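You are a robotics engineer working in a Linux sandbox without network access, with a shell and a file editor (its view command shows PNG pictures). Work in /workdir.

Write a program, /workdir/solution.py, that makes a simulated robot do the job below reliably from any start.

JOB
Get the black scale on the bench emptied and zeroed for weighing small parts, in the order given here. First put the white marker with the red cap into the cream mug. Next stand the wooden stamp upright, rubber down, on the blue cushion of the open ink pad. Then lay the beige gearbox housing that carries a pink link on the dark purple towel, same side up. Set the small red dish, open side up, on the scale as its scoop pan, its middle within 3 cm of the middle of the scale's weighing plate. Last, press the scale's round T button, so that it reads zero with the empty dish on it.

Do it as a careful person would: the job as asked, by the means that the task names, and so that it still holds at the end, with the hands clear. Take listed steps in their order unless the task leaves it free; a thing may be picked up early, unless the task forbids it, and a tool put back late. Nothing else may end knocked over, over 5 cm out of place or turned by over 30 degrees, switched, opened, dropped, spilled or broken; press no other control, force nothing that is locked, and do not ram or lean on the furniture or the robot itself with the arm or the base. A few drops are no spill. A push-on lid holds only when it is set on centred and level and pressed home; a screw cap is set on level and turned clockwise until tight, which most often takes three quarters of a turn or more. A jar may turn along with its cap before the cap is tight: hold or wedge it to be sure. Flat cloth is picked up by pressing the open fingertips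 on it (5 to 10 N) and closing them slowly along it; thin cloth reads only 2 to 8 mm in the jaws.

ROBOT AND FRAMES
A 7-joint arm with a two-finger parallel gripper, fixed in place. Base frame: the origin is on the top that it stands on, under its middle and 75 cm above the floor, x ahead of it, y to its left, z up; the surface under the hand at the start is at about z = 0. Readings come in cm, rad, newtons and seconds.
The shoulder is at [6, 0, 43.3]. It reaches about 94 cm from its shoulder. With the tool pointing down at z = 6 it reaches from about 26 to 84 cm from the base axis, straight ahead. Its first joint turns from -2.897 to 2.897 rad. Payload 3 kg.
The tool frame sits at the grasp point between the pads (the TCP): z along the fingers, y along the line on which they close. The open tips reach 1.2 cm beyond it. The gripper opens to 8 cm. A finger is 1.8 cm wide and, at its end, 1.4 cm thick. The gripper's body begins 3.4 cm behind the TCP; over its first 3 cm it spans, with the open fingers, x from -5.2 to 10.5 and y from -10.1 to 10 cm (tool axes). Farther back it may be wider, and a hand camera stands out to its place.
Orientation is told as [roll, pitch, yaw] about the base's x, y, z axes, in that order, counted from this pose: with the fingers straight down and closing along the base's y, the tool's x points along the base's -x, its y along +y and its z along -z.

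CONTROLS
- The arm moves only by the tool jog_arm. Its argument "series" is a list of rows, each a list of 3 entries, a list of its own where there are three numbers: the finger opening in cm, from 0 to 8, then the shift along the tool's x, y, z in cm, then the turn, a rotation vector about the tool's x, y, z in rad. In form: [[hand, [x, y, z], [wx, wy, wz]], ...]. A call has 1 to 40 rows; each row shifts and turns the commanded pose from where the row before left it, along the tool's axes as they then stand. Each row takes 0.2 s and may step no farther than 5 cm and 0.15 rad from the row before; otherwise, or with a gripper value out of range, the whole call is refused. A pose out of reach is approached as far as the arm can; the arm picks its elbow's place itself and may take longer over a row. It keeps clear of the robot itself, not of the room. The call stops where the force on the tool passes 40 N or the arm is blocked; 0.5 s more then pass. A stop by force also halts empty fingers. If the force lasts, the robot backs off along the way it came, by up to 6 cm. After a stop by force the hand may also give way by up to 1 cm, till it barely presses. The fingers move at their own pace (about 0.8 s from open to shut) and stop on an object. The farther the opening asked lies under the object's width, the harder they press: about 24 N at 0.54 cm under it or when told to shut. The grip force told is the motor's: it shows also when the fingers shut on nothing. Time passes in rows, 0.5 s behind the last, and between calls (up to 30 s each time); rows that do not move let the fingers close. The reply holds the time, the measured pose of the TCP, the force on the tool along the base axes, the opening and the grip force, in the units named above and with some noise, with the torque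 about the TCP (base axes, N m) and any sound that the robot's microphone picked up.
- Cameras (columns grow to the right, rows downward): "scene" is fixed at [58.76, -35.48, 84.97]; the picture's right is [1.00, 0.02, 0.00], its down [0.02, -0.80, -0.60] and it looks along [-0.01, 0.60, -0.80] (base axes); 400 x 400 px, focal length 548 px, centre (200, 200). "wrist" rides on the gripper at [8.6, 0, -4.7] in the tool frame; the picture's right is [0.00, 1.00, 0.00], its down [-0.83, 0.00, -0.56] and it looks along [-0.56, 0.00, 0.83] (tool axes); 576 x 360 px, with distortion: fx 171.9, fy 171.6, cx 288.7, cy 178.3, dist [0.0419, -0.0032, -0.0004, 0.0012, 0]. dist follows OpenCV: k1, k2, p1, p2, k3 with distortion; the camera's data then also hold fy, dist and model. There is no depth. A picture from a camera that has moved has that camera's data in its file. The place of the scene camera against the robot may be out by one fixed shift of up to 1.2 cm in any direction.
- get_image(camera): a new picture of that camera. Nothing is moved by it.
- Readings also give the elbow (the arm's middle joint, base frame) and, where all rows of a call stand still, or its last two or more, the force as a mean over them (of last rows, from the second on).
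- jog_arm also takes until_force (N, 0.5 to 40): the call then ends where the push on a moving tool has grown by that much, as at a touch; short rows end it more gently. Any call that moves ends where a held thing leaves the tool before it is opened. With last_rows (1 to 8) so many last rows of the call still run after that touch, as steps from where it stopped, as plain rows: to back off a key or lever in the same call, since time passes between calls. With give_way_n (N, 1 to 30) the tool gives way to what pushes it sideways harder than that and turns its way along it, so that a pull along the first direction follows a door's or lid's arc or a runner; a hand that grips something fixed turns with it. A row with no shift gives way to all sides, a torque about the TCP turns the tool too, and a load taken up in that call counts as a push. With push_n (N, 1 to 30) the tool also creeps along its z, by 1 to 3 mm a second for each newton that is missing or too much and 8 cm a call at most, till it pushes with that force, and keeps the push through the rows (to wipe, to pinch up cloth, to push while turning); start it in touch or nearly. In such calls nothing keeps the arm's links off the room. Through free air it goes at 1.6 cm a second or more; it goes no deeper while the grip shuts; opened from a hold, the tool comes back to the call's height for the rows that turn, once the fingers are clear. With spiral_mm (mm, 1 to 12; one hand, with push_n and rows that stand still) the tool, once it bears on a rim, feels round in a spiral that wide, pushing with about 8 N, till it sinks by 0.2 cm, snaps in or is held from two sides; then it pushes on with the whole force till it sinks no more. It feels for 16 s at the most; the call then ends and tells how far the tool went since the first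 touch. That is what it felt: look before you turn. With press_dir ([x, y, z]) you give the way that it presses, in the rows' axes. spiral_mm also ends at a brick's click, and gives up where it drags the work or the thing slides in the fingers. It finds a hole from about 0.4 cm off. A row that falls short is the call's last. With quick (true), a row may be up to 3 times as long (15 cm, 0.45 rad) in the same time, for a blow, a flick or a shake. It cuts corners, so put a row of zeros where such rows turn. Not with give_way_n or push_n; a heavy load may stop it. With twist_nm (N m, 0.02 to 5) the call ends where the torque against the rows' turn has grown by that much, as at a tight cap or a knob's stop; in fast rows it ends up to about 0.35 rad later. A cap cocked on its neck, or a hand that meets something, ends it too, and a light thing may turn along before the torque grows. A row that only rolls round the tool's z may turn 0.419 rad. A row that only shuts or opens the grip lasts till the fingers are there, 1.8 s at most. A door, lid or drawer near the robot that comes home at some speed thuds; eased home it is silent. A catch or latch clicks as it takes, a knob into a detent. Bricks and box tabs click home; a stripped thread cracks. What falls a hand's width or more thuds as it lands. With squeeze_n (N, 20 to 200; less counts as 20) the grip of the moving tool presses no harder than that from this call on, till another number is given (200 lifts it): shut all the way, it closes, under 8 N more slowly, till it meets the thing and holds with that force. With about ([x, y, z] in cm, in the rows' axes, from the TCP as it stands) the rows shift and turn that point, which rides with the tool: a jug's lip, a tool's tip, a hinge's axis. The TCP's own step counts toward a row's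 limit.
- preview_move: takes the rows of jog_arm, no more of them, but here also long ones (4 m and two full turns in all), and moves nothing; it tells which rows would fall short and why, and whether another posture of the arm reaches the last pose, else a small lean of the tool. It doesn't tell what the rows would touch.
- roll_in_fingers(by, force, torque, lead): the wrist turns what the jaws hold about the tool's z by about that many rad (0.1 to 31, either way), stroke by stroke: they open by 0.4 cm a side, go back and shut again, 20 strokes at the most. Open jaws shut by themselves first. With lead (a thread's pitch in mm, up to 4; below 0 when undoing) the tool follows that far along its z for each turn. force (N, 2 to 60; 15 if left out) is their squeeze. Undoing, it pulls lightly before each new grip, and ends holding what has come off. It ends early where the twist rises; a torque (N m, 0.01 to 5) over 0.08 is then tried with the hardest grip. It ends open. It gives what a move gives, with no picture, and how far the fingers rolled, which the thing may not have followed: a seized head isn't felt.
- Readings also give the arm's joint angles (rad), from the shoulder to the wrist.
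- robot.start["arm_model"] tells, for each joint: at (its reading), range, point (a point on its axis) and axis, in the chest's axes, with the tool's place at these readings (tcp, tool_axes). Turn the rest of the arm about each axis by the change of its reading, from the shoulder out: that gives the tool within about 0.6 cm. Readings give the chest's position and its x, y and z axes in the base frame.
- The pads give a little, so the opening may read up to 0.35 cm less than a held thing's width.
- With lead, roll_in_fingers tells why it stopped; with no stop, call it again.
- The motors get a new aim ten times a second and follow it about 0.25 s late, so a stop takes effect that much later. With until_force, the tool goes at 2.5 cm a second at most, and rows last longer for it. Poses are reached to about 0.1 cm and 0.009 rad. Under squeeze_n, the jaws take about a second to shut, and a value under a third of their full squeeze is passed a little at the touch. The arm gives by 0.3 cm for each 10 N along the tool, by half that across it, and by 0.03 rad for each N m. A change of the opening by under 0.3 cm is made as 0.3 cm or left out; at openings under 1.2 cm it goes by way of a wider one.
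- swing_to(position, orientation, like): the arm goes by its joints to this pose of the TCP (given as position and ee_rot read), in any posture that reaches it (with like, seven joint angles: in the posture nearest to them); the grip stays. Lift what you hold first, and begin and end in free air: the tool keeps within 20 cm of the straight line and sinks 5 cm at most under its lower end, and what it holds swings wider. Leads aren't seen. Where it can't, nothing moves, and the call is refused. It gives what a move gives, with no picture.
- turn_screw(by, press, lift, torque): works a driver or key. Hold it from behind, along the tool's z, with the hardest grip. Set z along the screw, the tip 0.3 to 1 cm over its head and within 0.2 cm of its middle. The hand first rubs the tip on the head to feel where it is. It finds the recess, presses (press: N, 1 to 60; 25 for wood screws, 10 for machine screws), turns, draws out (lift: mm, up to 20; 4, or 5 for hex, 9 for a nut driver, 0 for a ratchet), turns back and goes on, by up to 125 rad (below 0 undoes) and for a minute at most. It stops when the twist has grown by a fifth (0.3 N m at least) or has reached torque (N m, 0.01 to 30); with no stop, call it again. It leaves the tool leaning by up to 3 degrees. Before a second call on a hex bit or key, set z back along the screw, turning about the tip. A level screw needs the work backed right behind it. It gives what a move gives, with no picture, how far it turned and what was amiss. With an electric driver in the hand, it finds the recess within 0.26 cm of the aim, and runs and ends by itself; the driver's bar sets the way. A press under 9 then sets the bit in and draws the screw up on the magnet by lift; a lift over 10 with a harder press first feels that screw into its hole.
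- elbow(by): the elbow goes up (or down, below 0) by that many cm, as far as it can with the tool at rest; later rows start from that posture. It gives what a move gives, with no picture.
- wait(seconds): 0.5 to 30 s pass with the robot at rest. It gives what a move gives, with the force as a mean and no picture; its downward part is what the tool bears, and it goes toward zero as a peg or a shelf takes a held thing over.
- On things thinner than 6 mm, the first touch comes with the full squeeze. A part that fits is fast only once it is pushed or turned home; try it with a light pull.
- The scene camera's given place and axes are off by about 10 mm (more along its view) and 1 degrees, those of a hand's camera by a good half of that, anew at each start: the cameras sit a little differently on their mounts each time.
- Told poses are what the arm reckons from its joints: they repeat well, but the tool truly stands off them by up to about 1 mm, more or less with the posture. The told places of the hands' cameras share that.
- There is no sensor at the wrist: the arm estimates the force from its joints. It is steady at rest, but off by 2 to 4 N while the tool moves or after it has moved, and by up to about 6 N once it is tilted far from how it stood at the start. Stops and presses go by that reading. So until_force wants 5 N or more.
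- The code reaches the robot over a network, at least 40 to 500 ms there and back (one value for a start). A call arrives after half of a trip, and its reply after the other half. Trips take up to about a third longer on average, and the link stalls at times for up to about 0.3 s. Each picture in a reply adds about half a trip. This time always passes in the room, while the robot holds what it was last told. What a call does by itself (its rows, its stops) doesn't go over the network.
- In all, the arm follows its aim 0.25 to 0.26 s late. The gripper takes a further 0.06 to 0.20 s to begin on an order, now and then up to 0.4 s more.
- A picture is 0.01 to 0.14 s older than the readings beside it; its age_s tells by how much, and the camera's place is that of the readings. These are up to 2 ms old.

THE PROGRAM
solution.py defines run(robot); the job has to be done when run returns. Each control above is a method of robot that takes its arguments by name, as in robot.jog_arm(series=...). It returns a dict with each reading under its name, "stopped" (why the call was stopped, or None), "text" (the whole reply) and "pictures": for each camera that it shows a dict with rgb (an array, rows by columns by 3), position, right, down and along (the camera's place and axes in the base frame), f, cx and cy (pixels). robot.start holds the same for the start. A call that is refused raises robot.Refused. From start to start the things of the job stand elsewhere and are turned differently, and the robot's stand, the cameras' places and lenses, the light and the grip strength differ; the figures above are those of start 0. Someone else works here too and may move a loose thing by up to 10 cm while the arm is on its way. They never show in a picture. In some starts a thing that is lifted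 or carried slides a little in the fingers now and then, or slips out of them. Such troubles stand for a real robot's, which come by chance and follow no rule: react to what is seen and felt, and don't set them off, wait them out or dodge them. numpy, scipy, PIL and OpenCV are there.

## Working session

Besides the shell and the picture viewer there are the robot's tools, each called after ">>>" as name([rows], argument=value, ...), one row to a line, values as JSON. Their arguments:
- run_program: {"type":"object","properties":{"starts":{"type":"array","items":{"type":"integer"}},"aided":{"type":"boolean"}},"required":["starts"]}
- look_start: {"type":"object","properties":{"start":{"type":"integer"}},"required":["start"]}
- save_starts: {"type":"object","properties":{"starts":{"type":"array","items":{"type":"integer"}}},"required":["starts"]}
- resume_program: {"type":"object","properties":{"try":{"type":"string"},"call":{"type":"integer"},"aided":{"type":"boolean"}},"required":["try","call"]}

Start 0 reads:
clock: 0.0
position: [42.81, -11.97, 34.19]
ee_rot: [0.0, 0.0, 0.0]
force: [0.0, 0.0, 0.0]
moment: [0.0, 0.0, 0.0]
gripper_width: 8.0
grasp_force: 0.1
joint angles: [-0.031, -0.372, -0.293, 2.7, -0.147, 0.805, -0.204]
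elbow: [1.81, -2.31, 75.61]
chest position: [0.0, 0.01, 43.3]
chest axes: [[1.0, -0.0004, 0.0], [0.0004, 1.0, 0.0], [0.0, 0.0, 1.0]]
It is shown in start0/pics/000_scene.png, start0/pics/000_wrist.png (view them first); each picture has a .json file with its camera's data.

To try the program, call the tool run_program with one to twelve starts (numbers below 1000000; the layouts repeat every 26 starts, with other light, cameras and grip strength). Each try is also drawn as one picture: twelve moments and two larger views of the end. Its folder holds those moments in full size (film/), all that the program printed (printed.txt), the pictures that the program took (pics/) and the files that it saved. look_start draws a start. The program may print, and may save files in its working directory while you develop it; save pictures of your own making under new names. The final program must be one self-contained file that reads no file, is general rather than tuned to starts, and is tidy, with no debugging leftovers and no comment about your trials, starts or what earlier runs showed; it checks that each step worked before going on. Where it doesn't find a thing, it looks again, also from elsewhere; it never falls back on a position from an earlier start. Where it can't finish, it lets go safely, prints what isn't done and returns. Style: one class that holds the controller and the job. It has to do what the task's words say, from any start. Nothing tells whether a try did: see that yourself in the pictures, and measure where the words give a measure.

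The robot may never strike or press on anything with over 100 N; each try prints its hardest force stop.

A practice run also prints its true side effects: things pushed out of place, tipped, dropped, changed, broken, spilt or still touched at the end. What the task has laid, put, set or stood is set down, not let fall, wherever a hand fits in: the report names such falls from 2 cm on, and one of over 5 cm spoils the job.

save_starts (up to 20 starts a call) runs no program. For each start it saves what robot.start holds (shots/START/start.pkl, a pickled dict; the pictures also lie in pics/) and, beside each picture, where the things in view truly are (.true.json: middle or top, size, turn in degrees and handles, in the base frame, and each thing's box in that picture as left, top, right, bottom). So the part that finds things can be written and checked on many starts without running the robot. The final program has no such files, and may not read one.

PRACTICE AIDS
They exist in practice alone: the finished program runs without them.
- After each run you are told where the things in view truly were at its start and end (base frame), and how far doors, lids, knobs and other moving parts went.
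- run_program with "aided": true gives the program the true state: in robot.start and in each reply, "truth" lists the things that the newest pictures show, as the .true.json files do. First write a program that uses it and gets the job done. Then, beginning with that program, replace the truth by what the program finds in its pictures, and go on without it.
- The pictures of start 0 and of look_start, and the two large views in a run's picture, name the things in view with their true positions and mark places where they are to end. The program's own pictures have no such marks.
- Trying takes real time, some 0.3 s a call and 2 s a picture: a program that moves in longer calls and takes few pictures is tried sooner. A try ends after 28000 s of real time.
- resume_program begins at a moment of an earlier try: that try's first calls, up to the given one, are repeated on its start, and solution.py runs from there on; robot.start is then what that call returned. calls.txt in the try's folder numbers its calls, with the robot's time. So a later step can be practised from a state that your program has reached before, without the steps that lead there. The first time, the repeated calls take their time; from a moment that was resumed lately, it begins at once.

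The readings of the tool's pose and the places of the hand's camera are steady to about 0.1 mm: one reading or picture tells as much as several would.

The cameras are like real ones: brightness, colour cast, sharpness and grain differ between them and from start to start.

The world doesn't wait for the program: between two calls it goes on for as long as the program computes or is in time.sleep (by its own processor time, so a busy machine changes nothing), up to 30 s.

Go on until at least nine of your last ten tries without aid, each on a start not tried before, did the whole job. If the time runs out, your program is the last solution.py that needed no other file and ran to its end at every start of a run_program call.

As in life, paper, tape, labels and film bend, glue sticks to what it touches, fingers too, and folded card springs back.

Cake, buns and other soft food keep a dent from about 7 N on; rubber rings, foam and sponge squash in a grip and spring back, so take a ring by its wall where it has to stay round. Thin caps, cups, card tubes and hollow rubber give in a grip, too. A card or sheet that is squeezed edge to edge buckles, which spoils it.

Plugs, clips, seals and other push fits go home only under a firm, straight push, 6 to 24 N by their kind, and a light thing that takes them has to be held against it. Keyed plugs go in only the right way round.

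```bash
cd /workdir; ls -laR . | head -50; cat start0/pics/*.json; nproc; free -g; python3 -c "import cv2, scipy, numpy; print(cv2.__version__, scipy.__version__, numpy.__version__)"; pip list 2>/dev/null
```

```text
.:
total 16
drwxr-xr-x  4 agent agent 4096 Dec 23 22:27 .
drwxr-xr-x 22 root  root  4096 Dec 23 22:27 ..
drwxr-xr-x  2 agent agent 4096 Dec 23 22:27 pics
drwxr-xr-x  3 agent agent 4096 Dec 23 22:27 start0

./pics:
total 8
drwxr-xr-x 2 agent agent 4096 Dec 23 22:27 .
drwxr-xr-x 4 agent agent 4096 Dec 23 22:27 ..

./start0:
total 12
drwxr-xr-x 3 agent agent 4096 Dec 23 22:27 .
drwxr-xr-x 4 agent agent 4096 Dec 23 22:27 ..
drwxr-xr-x 2 agent agent 4096 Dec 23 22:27 pics

./start0/pics:
total 516
drwxr-xr-x 2 agent agent   4096 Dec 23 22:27 .
drwxr-xr-x 3 agent agent   4096 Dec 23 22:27 ..
-rw-r--r-- 1 agent agent    195 Jan  1  1970 000_scene.json
-rw-r--r-- 1 agent agent 238404 Jan  1  1970 000_scene.png
-rw-r--r-- 1 agent agent    269 Jan  1  1970 000_wrist.json
-rw-r--r-- 1 agent agent 267603 Jan  1  1970 000_wrist.png
{"position": [58.76, -35.48, 84.97], "right": [0.9997, 0.0239, 0.0], "down": [0.0191, -0.7989, -0.6011], "along": [-0.0144, 0.6009, -0.7992], "f": 548.3, "cx": 200.0, "cy": 200.0, "age_s": 0.033}{"position": [34.09, -11.89, 39.02], "right": [-0.0022, 1.0, -0.0002], "down": [0.8271, 0.002, 0.562], "along": [0.562, 0.001, -0.8271], "f": 171.9, "cx": 288.7, "cy": 178.3, "fy": 171.6, "dist": [0.0419, -0.0032, -0.0004, 0.0012, 0], "model": "radial", "age_s": 0.034}2
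               total        used        free      shared  buff/cache   available
Mem:               3           0           3           0           0           3
Swap:              0           0           0
4.12.0 1.16.1 2.3.5
```

View /workdir/start0/pics/000_scene.png

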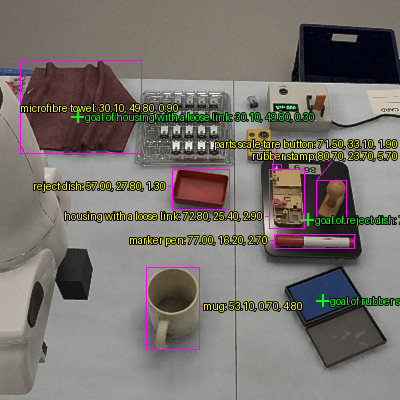

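View /workdir/start0/pics/000_wrist.png

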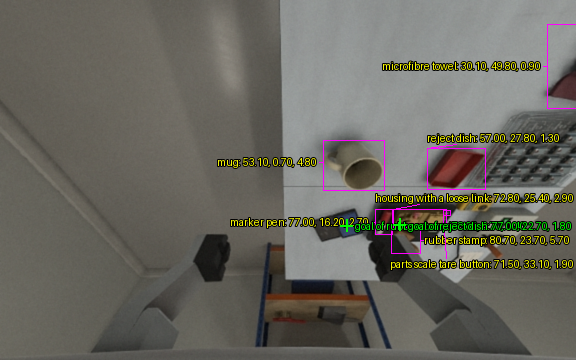

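>>> save_starts(starts=[0,1,2,3,4,5,6,7,8,9,10,11,12,13,14,15,16,17,18,19])

```text
shots/0: start.pkl, pics/000_scene.true.json, pics/000_wrist.true.json
shots/1: start.pkl, pics/000_scene.true.json, pics/000_wrist.true.json
shots/2: start.pkl, pics/000_scene.true.json, pics/000_wrist.true.json
shots/3: start.pkl, pics/000_scene.true.json, pics/000_wrist.true.json
shots/4: start.pkl, pics/000_scene.true.json, pics/000_wrist.true.json
shots/5: start.pkl, pics/000_scene.true.json, pics/000_wrist.true.json
shots/6: start.pkl, pics/000_scene.true.json, pics/000_wrist.true.json
shots/7: start.pkl, pics/000_scene.true.json, pics/000_wrist.true.json
shots/8: start.pkl, pics/000_scene.true.json, pics/000_wrist.true.json
shots/9: start.pkl, pics/000_scene.true.json, pics/000_wrist.true.json
shots/10: start.pkl, pics/000_scene.true.json, pics/000_wrist.true.json
shots/11: start.pkl, pics/000_scene.true.json, pics/000_wrist.true.json
shots/12: start.pkl, pics/000_scene.true.json, pics/000_wrist.true.json
shots/13: start.pkl, pics/000_scene.true.json, pics/000_wrist.true.json
shots/14: start.pkl, pics/000_scene.true.json, pics/000_wrist.true.json
shots/15: start.pkl, pics/000_scene.true.json, pics/000_wrist.true.json
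shots/16: start.pkl, pics/000_scene.true.json, pics/000_wrist.true.json
shots/17: start.pkl, pics/000_scene.true.json, pics/000_wrist.true.json
shots/18: start.pkl, pics/000_scene.true.json, pics/000_wrist.true.json
shots/19: start.pkl, pics/000_scene.true.json, pics/000_wrist.true.json
```

>>> save_starts(starts=[20,21,22,23,24,25,26,27,28,29,30,31,32,33,34,35,36,37,38,39])

```text
shots/20: start.pkl, pics/000_scene.true.json, pics/000_wrist.true.json
shots/21: start.pkl, pics/000_scene.true.json, pics/000_wrist.true.json
shots/22: start.pkl, pics/000_scene.true.json, pics/000_wrist.true.json
shots/23: start.pkl, pics/000_scene.true.json, pics/000_wrist.true.json
shots/24: start.pkl, pics/000_scene.true.json, pics/000_wrist.true.json
shots/25: start.pkl, pics/000_scene.true.json, pics/000_wrist.true.json
shots/26: start.pkl, pics/000_scene.true.json, pics/000_wrist.true.json
shots/27: start.pkl, pics/000_scene.true.json, pics/000_wrist.true.json
shots/28: start.pkl, pics/000_scene.true.json, pics/000_wrist.true.json
shots/29: start.pkl, pics/000_scene.true.json, pics/000_wrist.true.json
shots/30: start.pkl, pics/000_scene.true.json, pics/000_wrist.true.json
shots/31: start.pkl, pics/000_scene.true.json, pics/000_wrist.true.json
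shots/32: start.pkl, pics/000_scene.true.json, pics/000_wrist.true.json
shots/33: start.pkl, pics/000_scene.true.json, pics/000_wrist.true.json
shots/34: start.pkl, pics/000_scene.true.json, pics/000_wrist.true.json
shots/35: start.pkl, pics/000_scene.true.json, pics/000_wrist.true.json
shots/36: start.pkl, pics/000_scene.true.json, pics/000_wrist.true.json
shots/37: start.pkl, pics/000_scene.true.json, pics/000_wrist.true.json
shots/38: start.pkl, pics/000_scene.true.json, pics/000_wrist.true.json
shots/39: start.pkl, pics/000_scene.true.json, pics/000_wrist.true.json
```

```bash
cd /workdir; ls shots/0 shots/0/pics; cat shots/0/pics/000_scene.true.json; echo; cat shots/0/pics/000_wrist.true.json; echo; python3 -c "
import pickle
d=pickle.load(open('shots/0/start.pkl','rb'))
for k,v in d.items():
    if k=='pictures':
        for c,p in v.items(): print(c,{a:(b if a!='rgb' else b.shape) for a,b in p.items()})
    else: print(k,repr(v))
"
```

```text
shots/0:
pics
start.pkl

shots/0/pics:
000_scene.json
000_scene.png
000_scene.true.json
000_wrist.json
000_wrist.png
000_wrist.true.json
{"time_s": 0.0, "things": [{"name": "marker pen", "centre": [77.0, 16.2, 2.7], "size": [13.5, 2.0, 1.8], "yaw": 180.0, "tilt": 0, "foot_top_z": [1.8, 3.6], "box": [274, 234, 354, 248]}, {"name": "mug", "centre": [53.1, 0.7, 4.8], "size": [11.6, 7.8, 9.5], "yaw": -102.0, "tilt": 0, "foot_top_z": [0.0, 9.5], "handles": [[52.0, -4.5, 5.6]], "box": [146, 267, 199, 349]}, {"name": "rubber stamp", "centre": [80.7, 23.7, 5.7], "size": [6.2, 3.2, 7.8], "yaw": 62.0, "tilt": 0, "foot_top_z": [1.8, 9.6], "handles": [[80.7, 23.7, 7.9]], "box": [316, 180, 346, 223]}, {"name": "ink pad", "top": [78.0, 6.7, 1.4], "size": [9.6, 5.8], "yaw": -156.0}, {"name": "housing with a loose link", "centre": [72.8,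 25.4, 2.9], "size": [5.7, 12.0, 2.2], "yaw": 180.0, "tilt": 0, "foot_top_z": [1.8, 4.0], "box": [269, 169, 304, 228]}, {"name": "microfibre towel", "centre": [30.1, 49.8, 0.9], "corners": [[17.9, 37.5, 0.4], [41.1, 37.3, 0.8], [35.1, 62.1, 1.4], [18.1, 62.7, 0.1]], "top_z": 3.0, "own_corners": [[31.9, 53.3, 0.3], [18.1, 62.7, 0.1], [17.9, 37.5, 0.4], [41.1, 37.3, 0.8]], "lies_open": 0.73, "box": [20, 60, 141, 153]}, {"name": "reject dish", "centre": [57.0, 27.8, 1.3], "size": [10.0, 7.0, 2.5], "yaw": -8.0, "tilt": 0, "foot_top_z": [0.0, 2.5], "box": [172, 169, 229, 209]}, {"name": "parts scale pan", "top": [77.0, 22.7, 1.8], "size": [14.6, 14.0], "yaw": 180.0}, {"name": "parts scale tare button", "centre": [71.5, 33.1, 1.9], "handles": [[71.5, 33.1, 2.1]], "moves": "slides", "axis": [0.0, 0.0, -1.0], "now": -0.0, "shut_open": [0.0, 0.2], "box": [272, 164, 281, 170]}]}
{"time_s": 0.0, "things": [{"name": "marker pen", "centre": [77.0, 16.2, 2.7], "size": [13.5, 2.0, 1.8], "yaw": 180.0, "tilt": 0, "foot_top_z": [1.8, 3.6], "box": [375, 209, 392, 234]}, {"name": "mug", "centre": [53.1, 0.7, 4.8], "size": [11.6, 7.8, 9.5], "yaw": -102.0, "tilt": 0, "foot_top_z": [0.0, 9.5], "handles": [[52.0, -4.5, 5.6]], "box": [323, 140, 384, 190]}, {"name": "rubber stamp", "centre": [80.7, 23.7, 5.7], "size": [6.2, 3.2, 7.8], "yaw": 62.0, "tilt": 0, "foot_top_z": [1.8, 9.6], "handles": [[80.7, 23.7, 7.9]], "box": [391, 228, 420, 253]}, {"name": "ink pad", "top": [78.0, 6.7, 1.4], "size": [9.6, 5.8], "yaw": -156.0}, {"name": "housing with a loose link", "centre": [72.8, 25.4, 2.9], "size": [5.7, 12.0, 2.2], "yaw": 180.0, "tilt": 0, "foot_top_z": [1.8, 4.0], "box": [393, 209, 446, 227]}, {"name": "microfibre towel", "centre": [30.1, 49.8, 0.9], "corners": [[17.9, 37.5, 0.4], [41.1, 37.3, 0.8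], [35.1, 62.1, 1.4], [18.1, 62.7, 0.1]], "top_z": 3.0, "own_corners": [[31.9, 53.3, 0.3], [18.1, 62.7, 0.1], [17.9, 37.5, 0.4], [41.1, 37.3, 0.8]], "lies_open": 0.73, "box": [547, 24, 603, 108]}, {"name": "reject dish", "centre": [57.0, 27.8, 1.3], "size": [10.0, 7.0, 2.5], "yaw": -8.0, "tilt": 0, "foot_top_z": [0.0, 2.5], "box": [427, 148, 485, 189]}, {"name": "parts scale pan", "top": [77.0, 22.7, 1.8], "size": [14.6, 14.0], "yaw": 180.0}, {"name": "parts scale tare button", "centre": [71.5, 33.1, 1.9], "handles": [[71.5, 33.1, 2.1]], "moves": "slides", "axis": [0.0, 0.0, -1.0], "now": -0.0, "shut_open": [0.0, 0.2], "box": [443, 210, 450, 215]}]}
stopped None
text 'clock: 0.0\nposition: [42.81, -11.97, 34.19]\nee_rot: [0.0, 0.0, 0.0]\nforce: [0.0, 0.0, 0.0]\nmoment: [0.0, 0.0, 0.0]\ngripper_width: 8.0\ngrasp_force: 0.1\njoint angles: [-0.031, -0.372, -0.293, 2.7, -0.147, 0.805, -0.204]\nelbow: [1.81, -2.31, 75.61]\nchest position: [0.0, 0.01, 43.3]\nchest axes: [[1.0, -0.0004, 0.0], [0.0004, 1.0, 0.0], [0.0, 0.0, 1.0]]'
clock 0.0
position [42.81, -11.97, 34.19]
ee_rot [0.0, 0.0, 0.0]
force [0.0, 0.0, 0.0]
moment [0.0, 0.0, 0.0]
gripper_width 8.0
grasp_force 0.1
joint angles [-0.031, -0.372, -0.293, 2.7, -0.147, 0.805, -0.204]
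elbow [1.81, -2.31, 75.61]
chest position [0.0, 0.01, 43.3]
chest axes [[1.0, -0.0004, 0.0], [0.0004, 1.0, 0.0], [0.0, 0.0, 1.0]]
scene {'position': array([ 58.76, -35.48,  84.97]), 'right': array([0.9997, 0.0239, 0.    ]), 'down': array([ 0.0191, -0.7989, -0.6011]), 'along': array([-0.0144,  0.6009, -0.7992]), 'f': 548.3, 'cx': 200.0, 'cy': 200.0, 'age_s': 0.033, 'rgb': (400, 400, 3)}
wrist {'position': array([ 34.09, -11.89,  39.02]), 'right': array([-2.2e-03,  1.0e+00, -2.0e-04]), 'down': array([0.8271, 0.002 , 0.562 ]), 'along': array([ 0.562 ,  0.001 , -0.8271]), 'f': 171.9, 'cx': 288.7, 'cy': 178.3, 'fy': 171.6, 'dist': array([ 0.0419, -0.0032, -0.0004,  0.0012,  0.    ]), 'model': 'radial', 'age_s': 0.034, 'rgb': (360, 576, 3)}
arm_model {'at': [-0.03124, -0.37228, -0.29322, 2.6995, -0.14696, 0.80477, -0.20368], 'range': [[-2.86234, 2.86234], [-1.72788, 1.72788], [-2.86234, 2.86234], [0.10472, 3.03687], [-2.86234, 2.86234], [-0.57596, 3.12414], [-3.64774, 2.07694]], 'point': [[6.0, 0.0, 0.0], [6.0, 0.0, 0.0], [-5.49, 0.36, 29.44], [1.79, -2.25, 32.31], [34.2, -10.17, 11.59], [34.2, -10.17, 11.59], [42.82, -11.96, 0.89]], 'axis': [[0.0, 0.0, 1.0], [0.0312, 0.9995, 0.0], [-0.3636, 0.0114, 0.9315], [0.299, 0.9484, 0.1051], [0.7061, -0.1458, -0.693], [0.2018, 0.9794, -0.0005], [0.0003, -0.0005, -1.0]], 'slides': [False, False, False, False, False, False, False], 'tcp': [42.82, -11.96, -9.11], 'tool_axes': [[-1.0, -0.0005, -0.0003], [-0.0005, 1.0, -0.0005], [0.0003, -0.0005, -1.0]]}
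```

```bash
cd /workdir; mkdir -p tmp; cat > tools_mont.py <<'E'
import pickle,sys,numpy as np,cv2
def load(s): return pickle.load(open(f'shots/{s}/start.pkl','rb'))
def mont(ims,cols):
    h=max(i.shape[0] for i in ims); w=max(i.shape[1] for i in ims)
    rows=(len(ims)+cols-1)//cols
    M=np.zeros((rows*h,cols*w,3),np.uint8)
    for k,i in enumerate(ims): M[k//cols*h:k//cols*h+i.shape[0],k%cols*w:k%cols*w+i.shape[1]]=i
    return M
if __name__=='__main__':
    for j,ss in enumerate([range(0,9),range(9,18),range(18,27)]):
        ims=[]
        for s in ss:
            im=load(s)['pictures']['scene']['rgb'][:,:,::-1].copy()
            im=cv2.resize(im,None,fx=1.4,fy=1.4,interpolation=cv2.INTER_CUBIC)
            cv2.putText(im,str(s),(5,20),0,0.7,(0,255,255),2)
            ims.append(im)
        cv2.imwrite(f'tmp/m{j}.png',mont(ims,3))
E
python3 tools_mont.py
```

```text
(no output)
```

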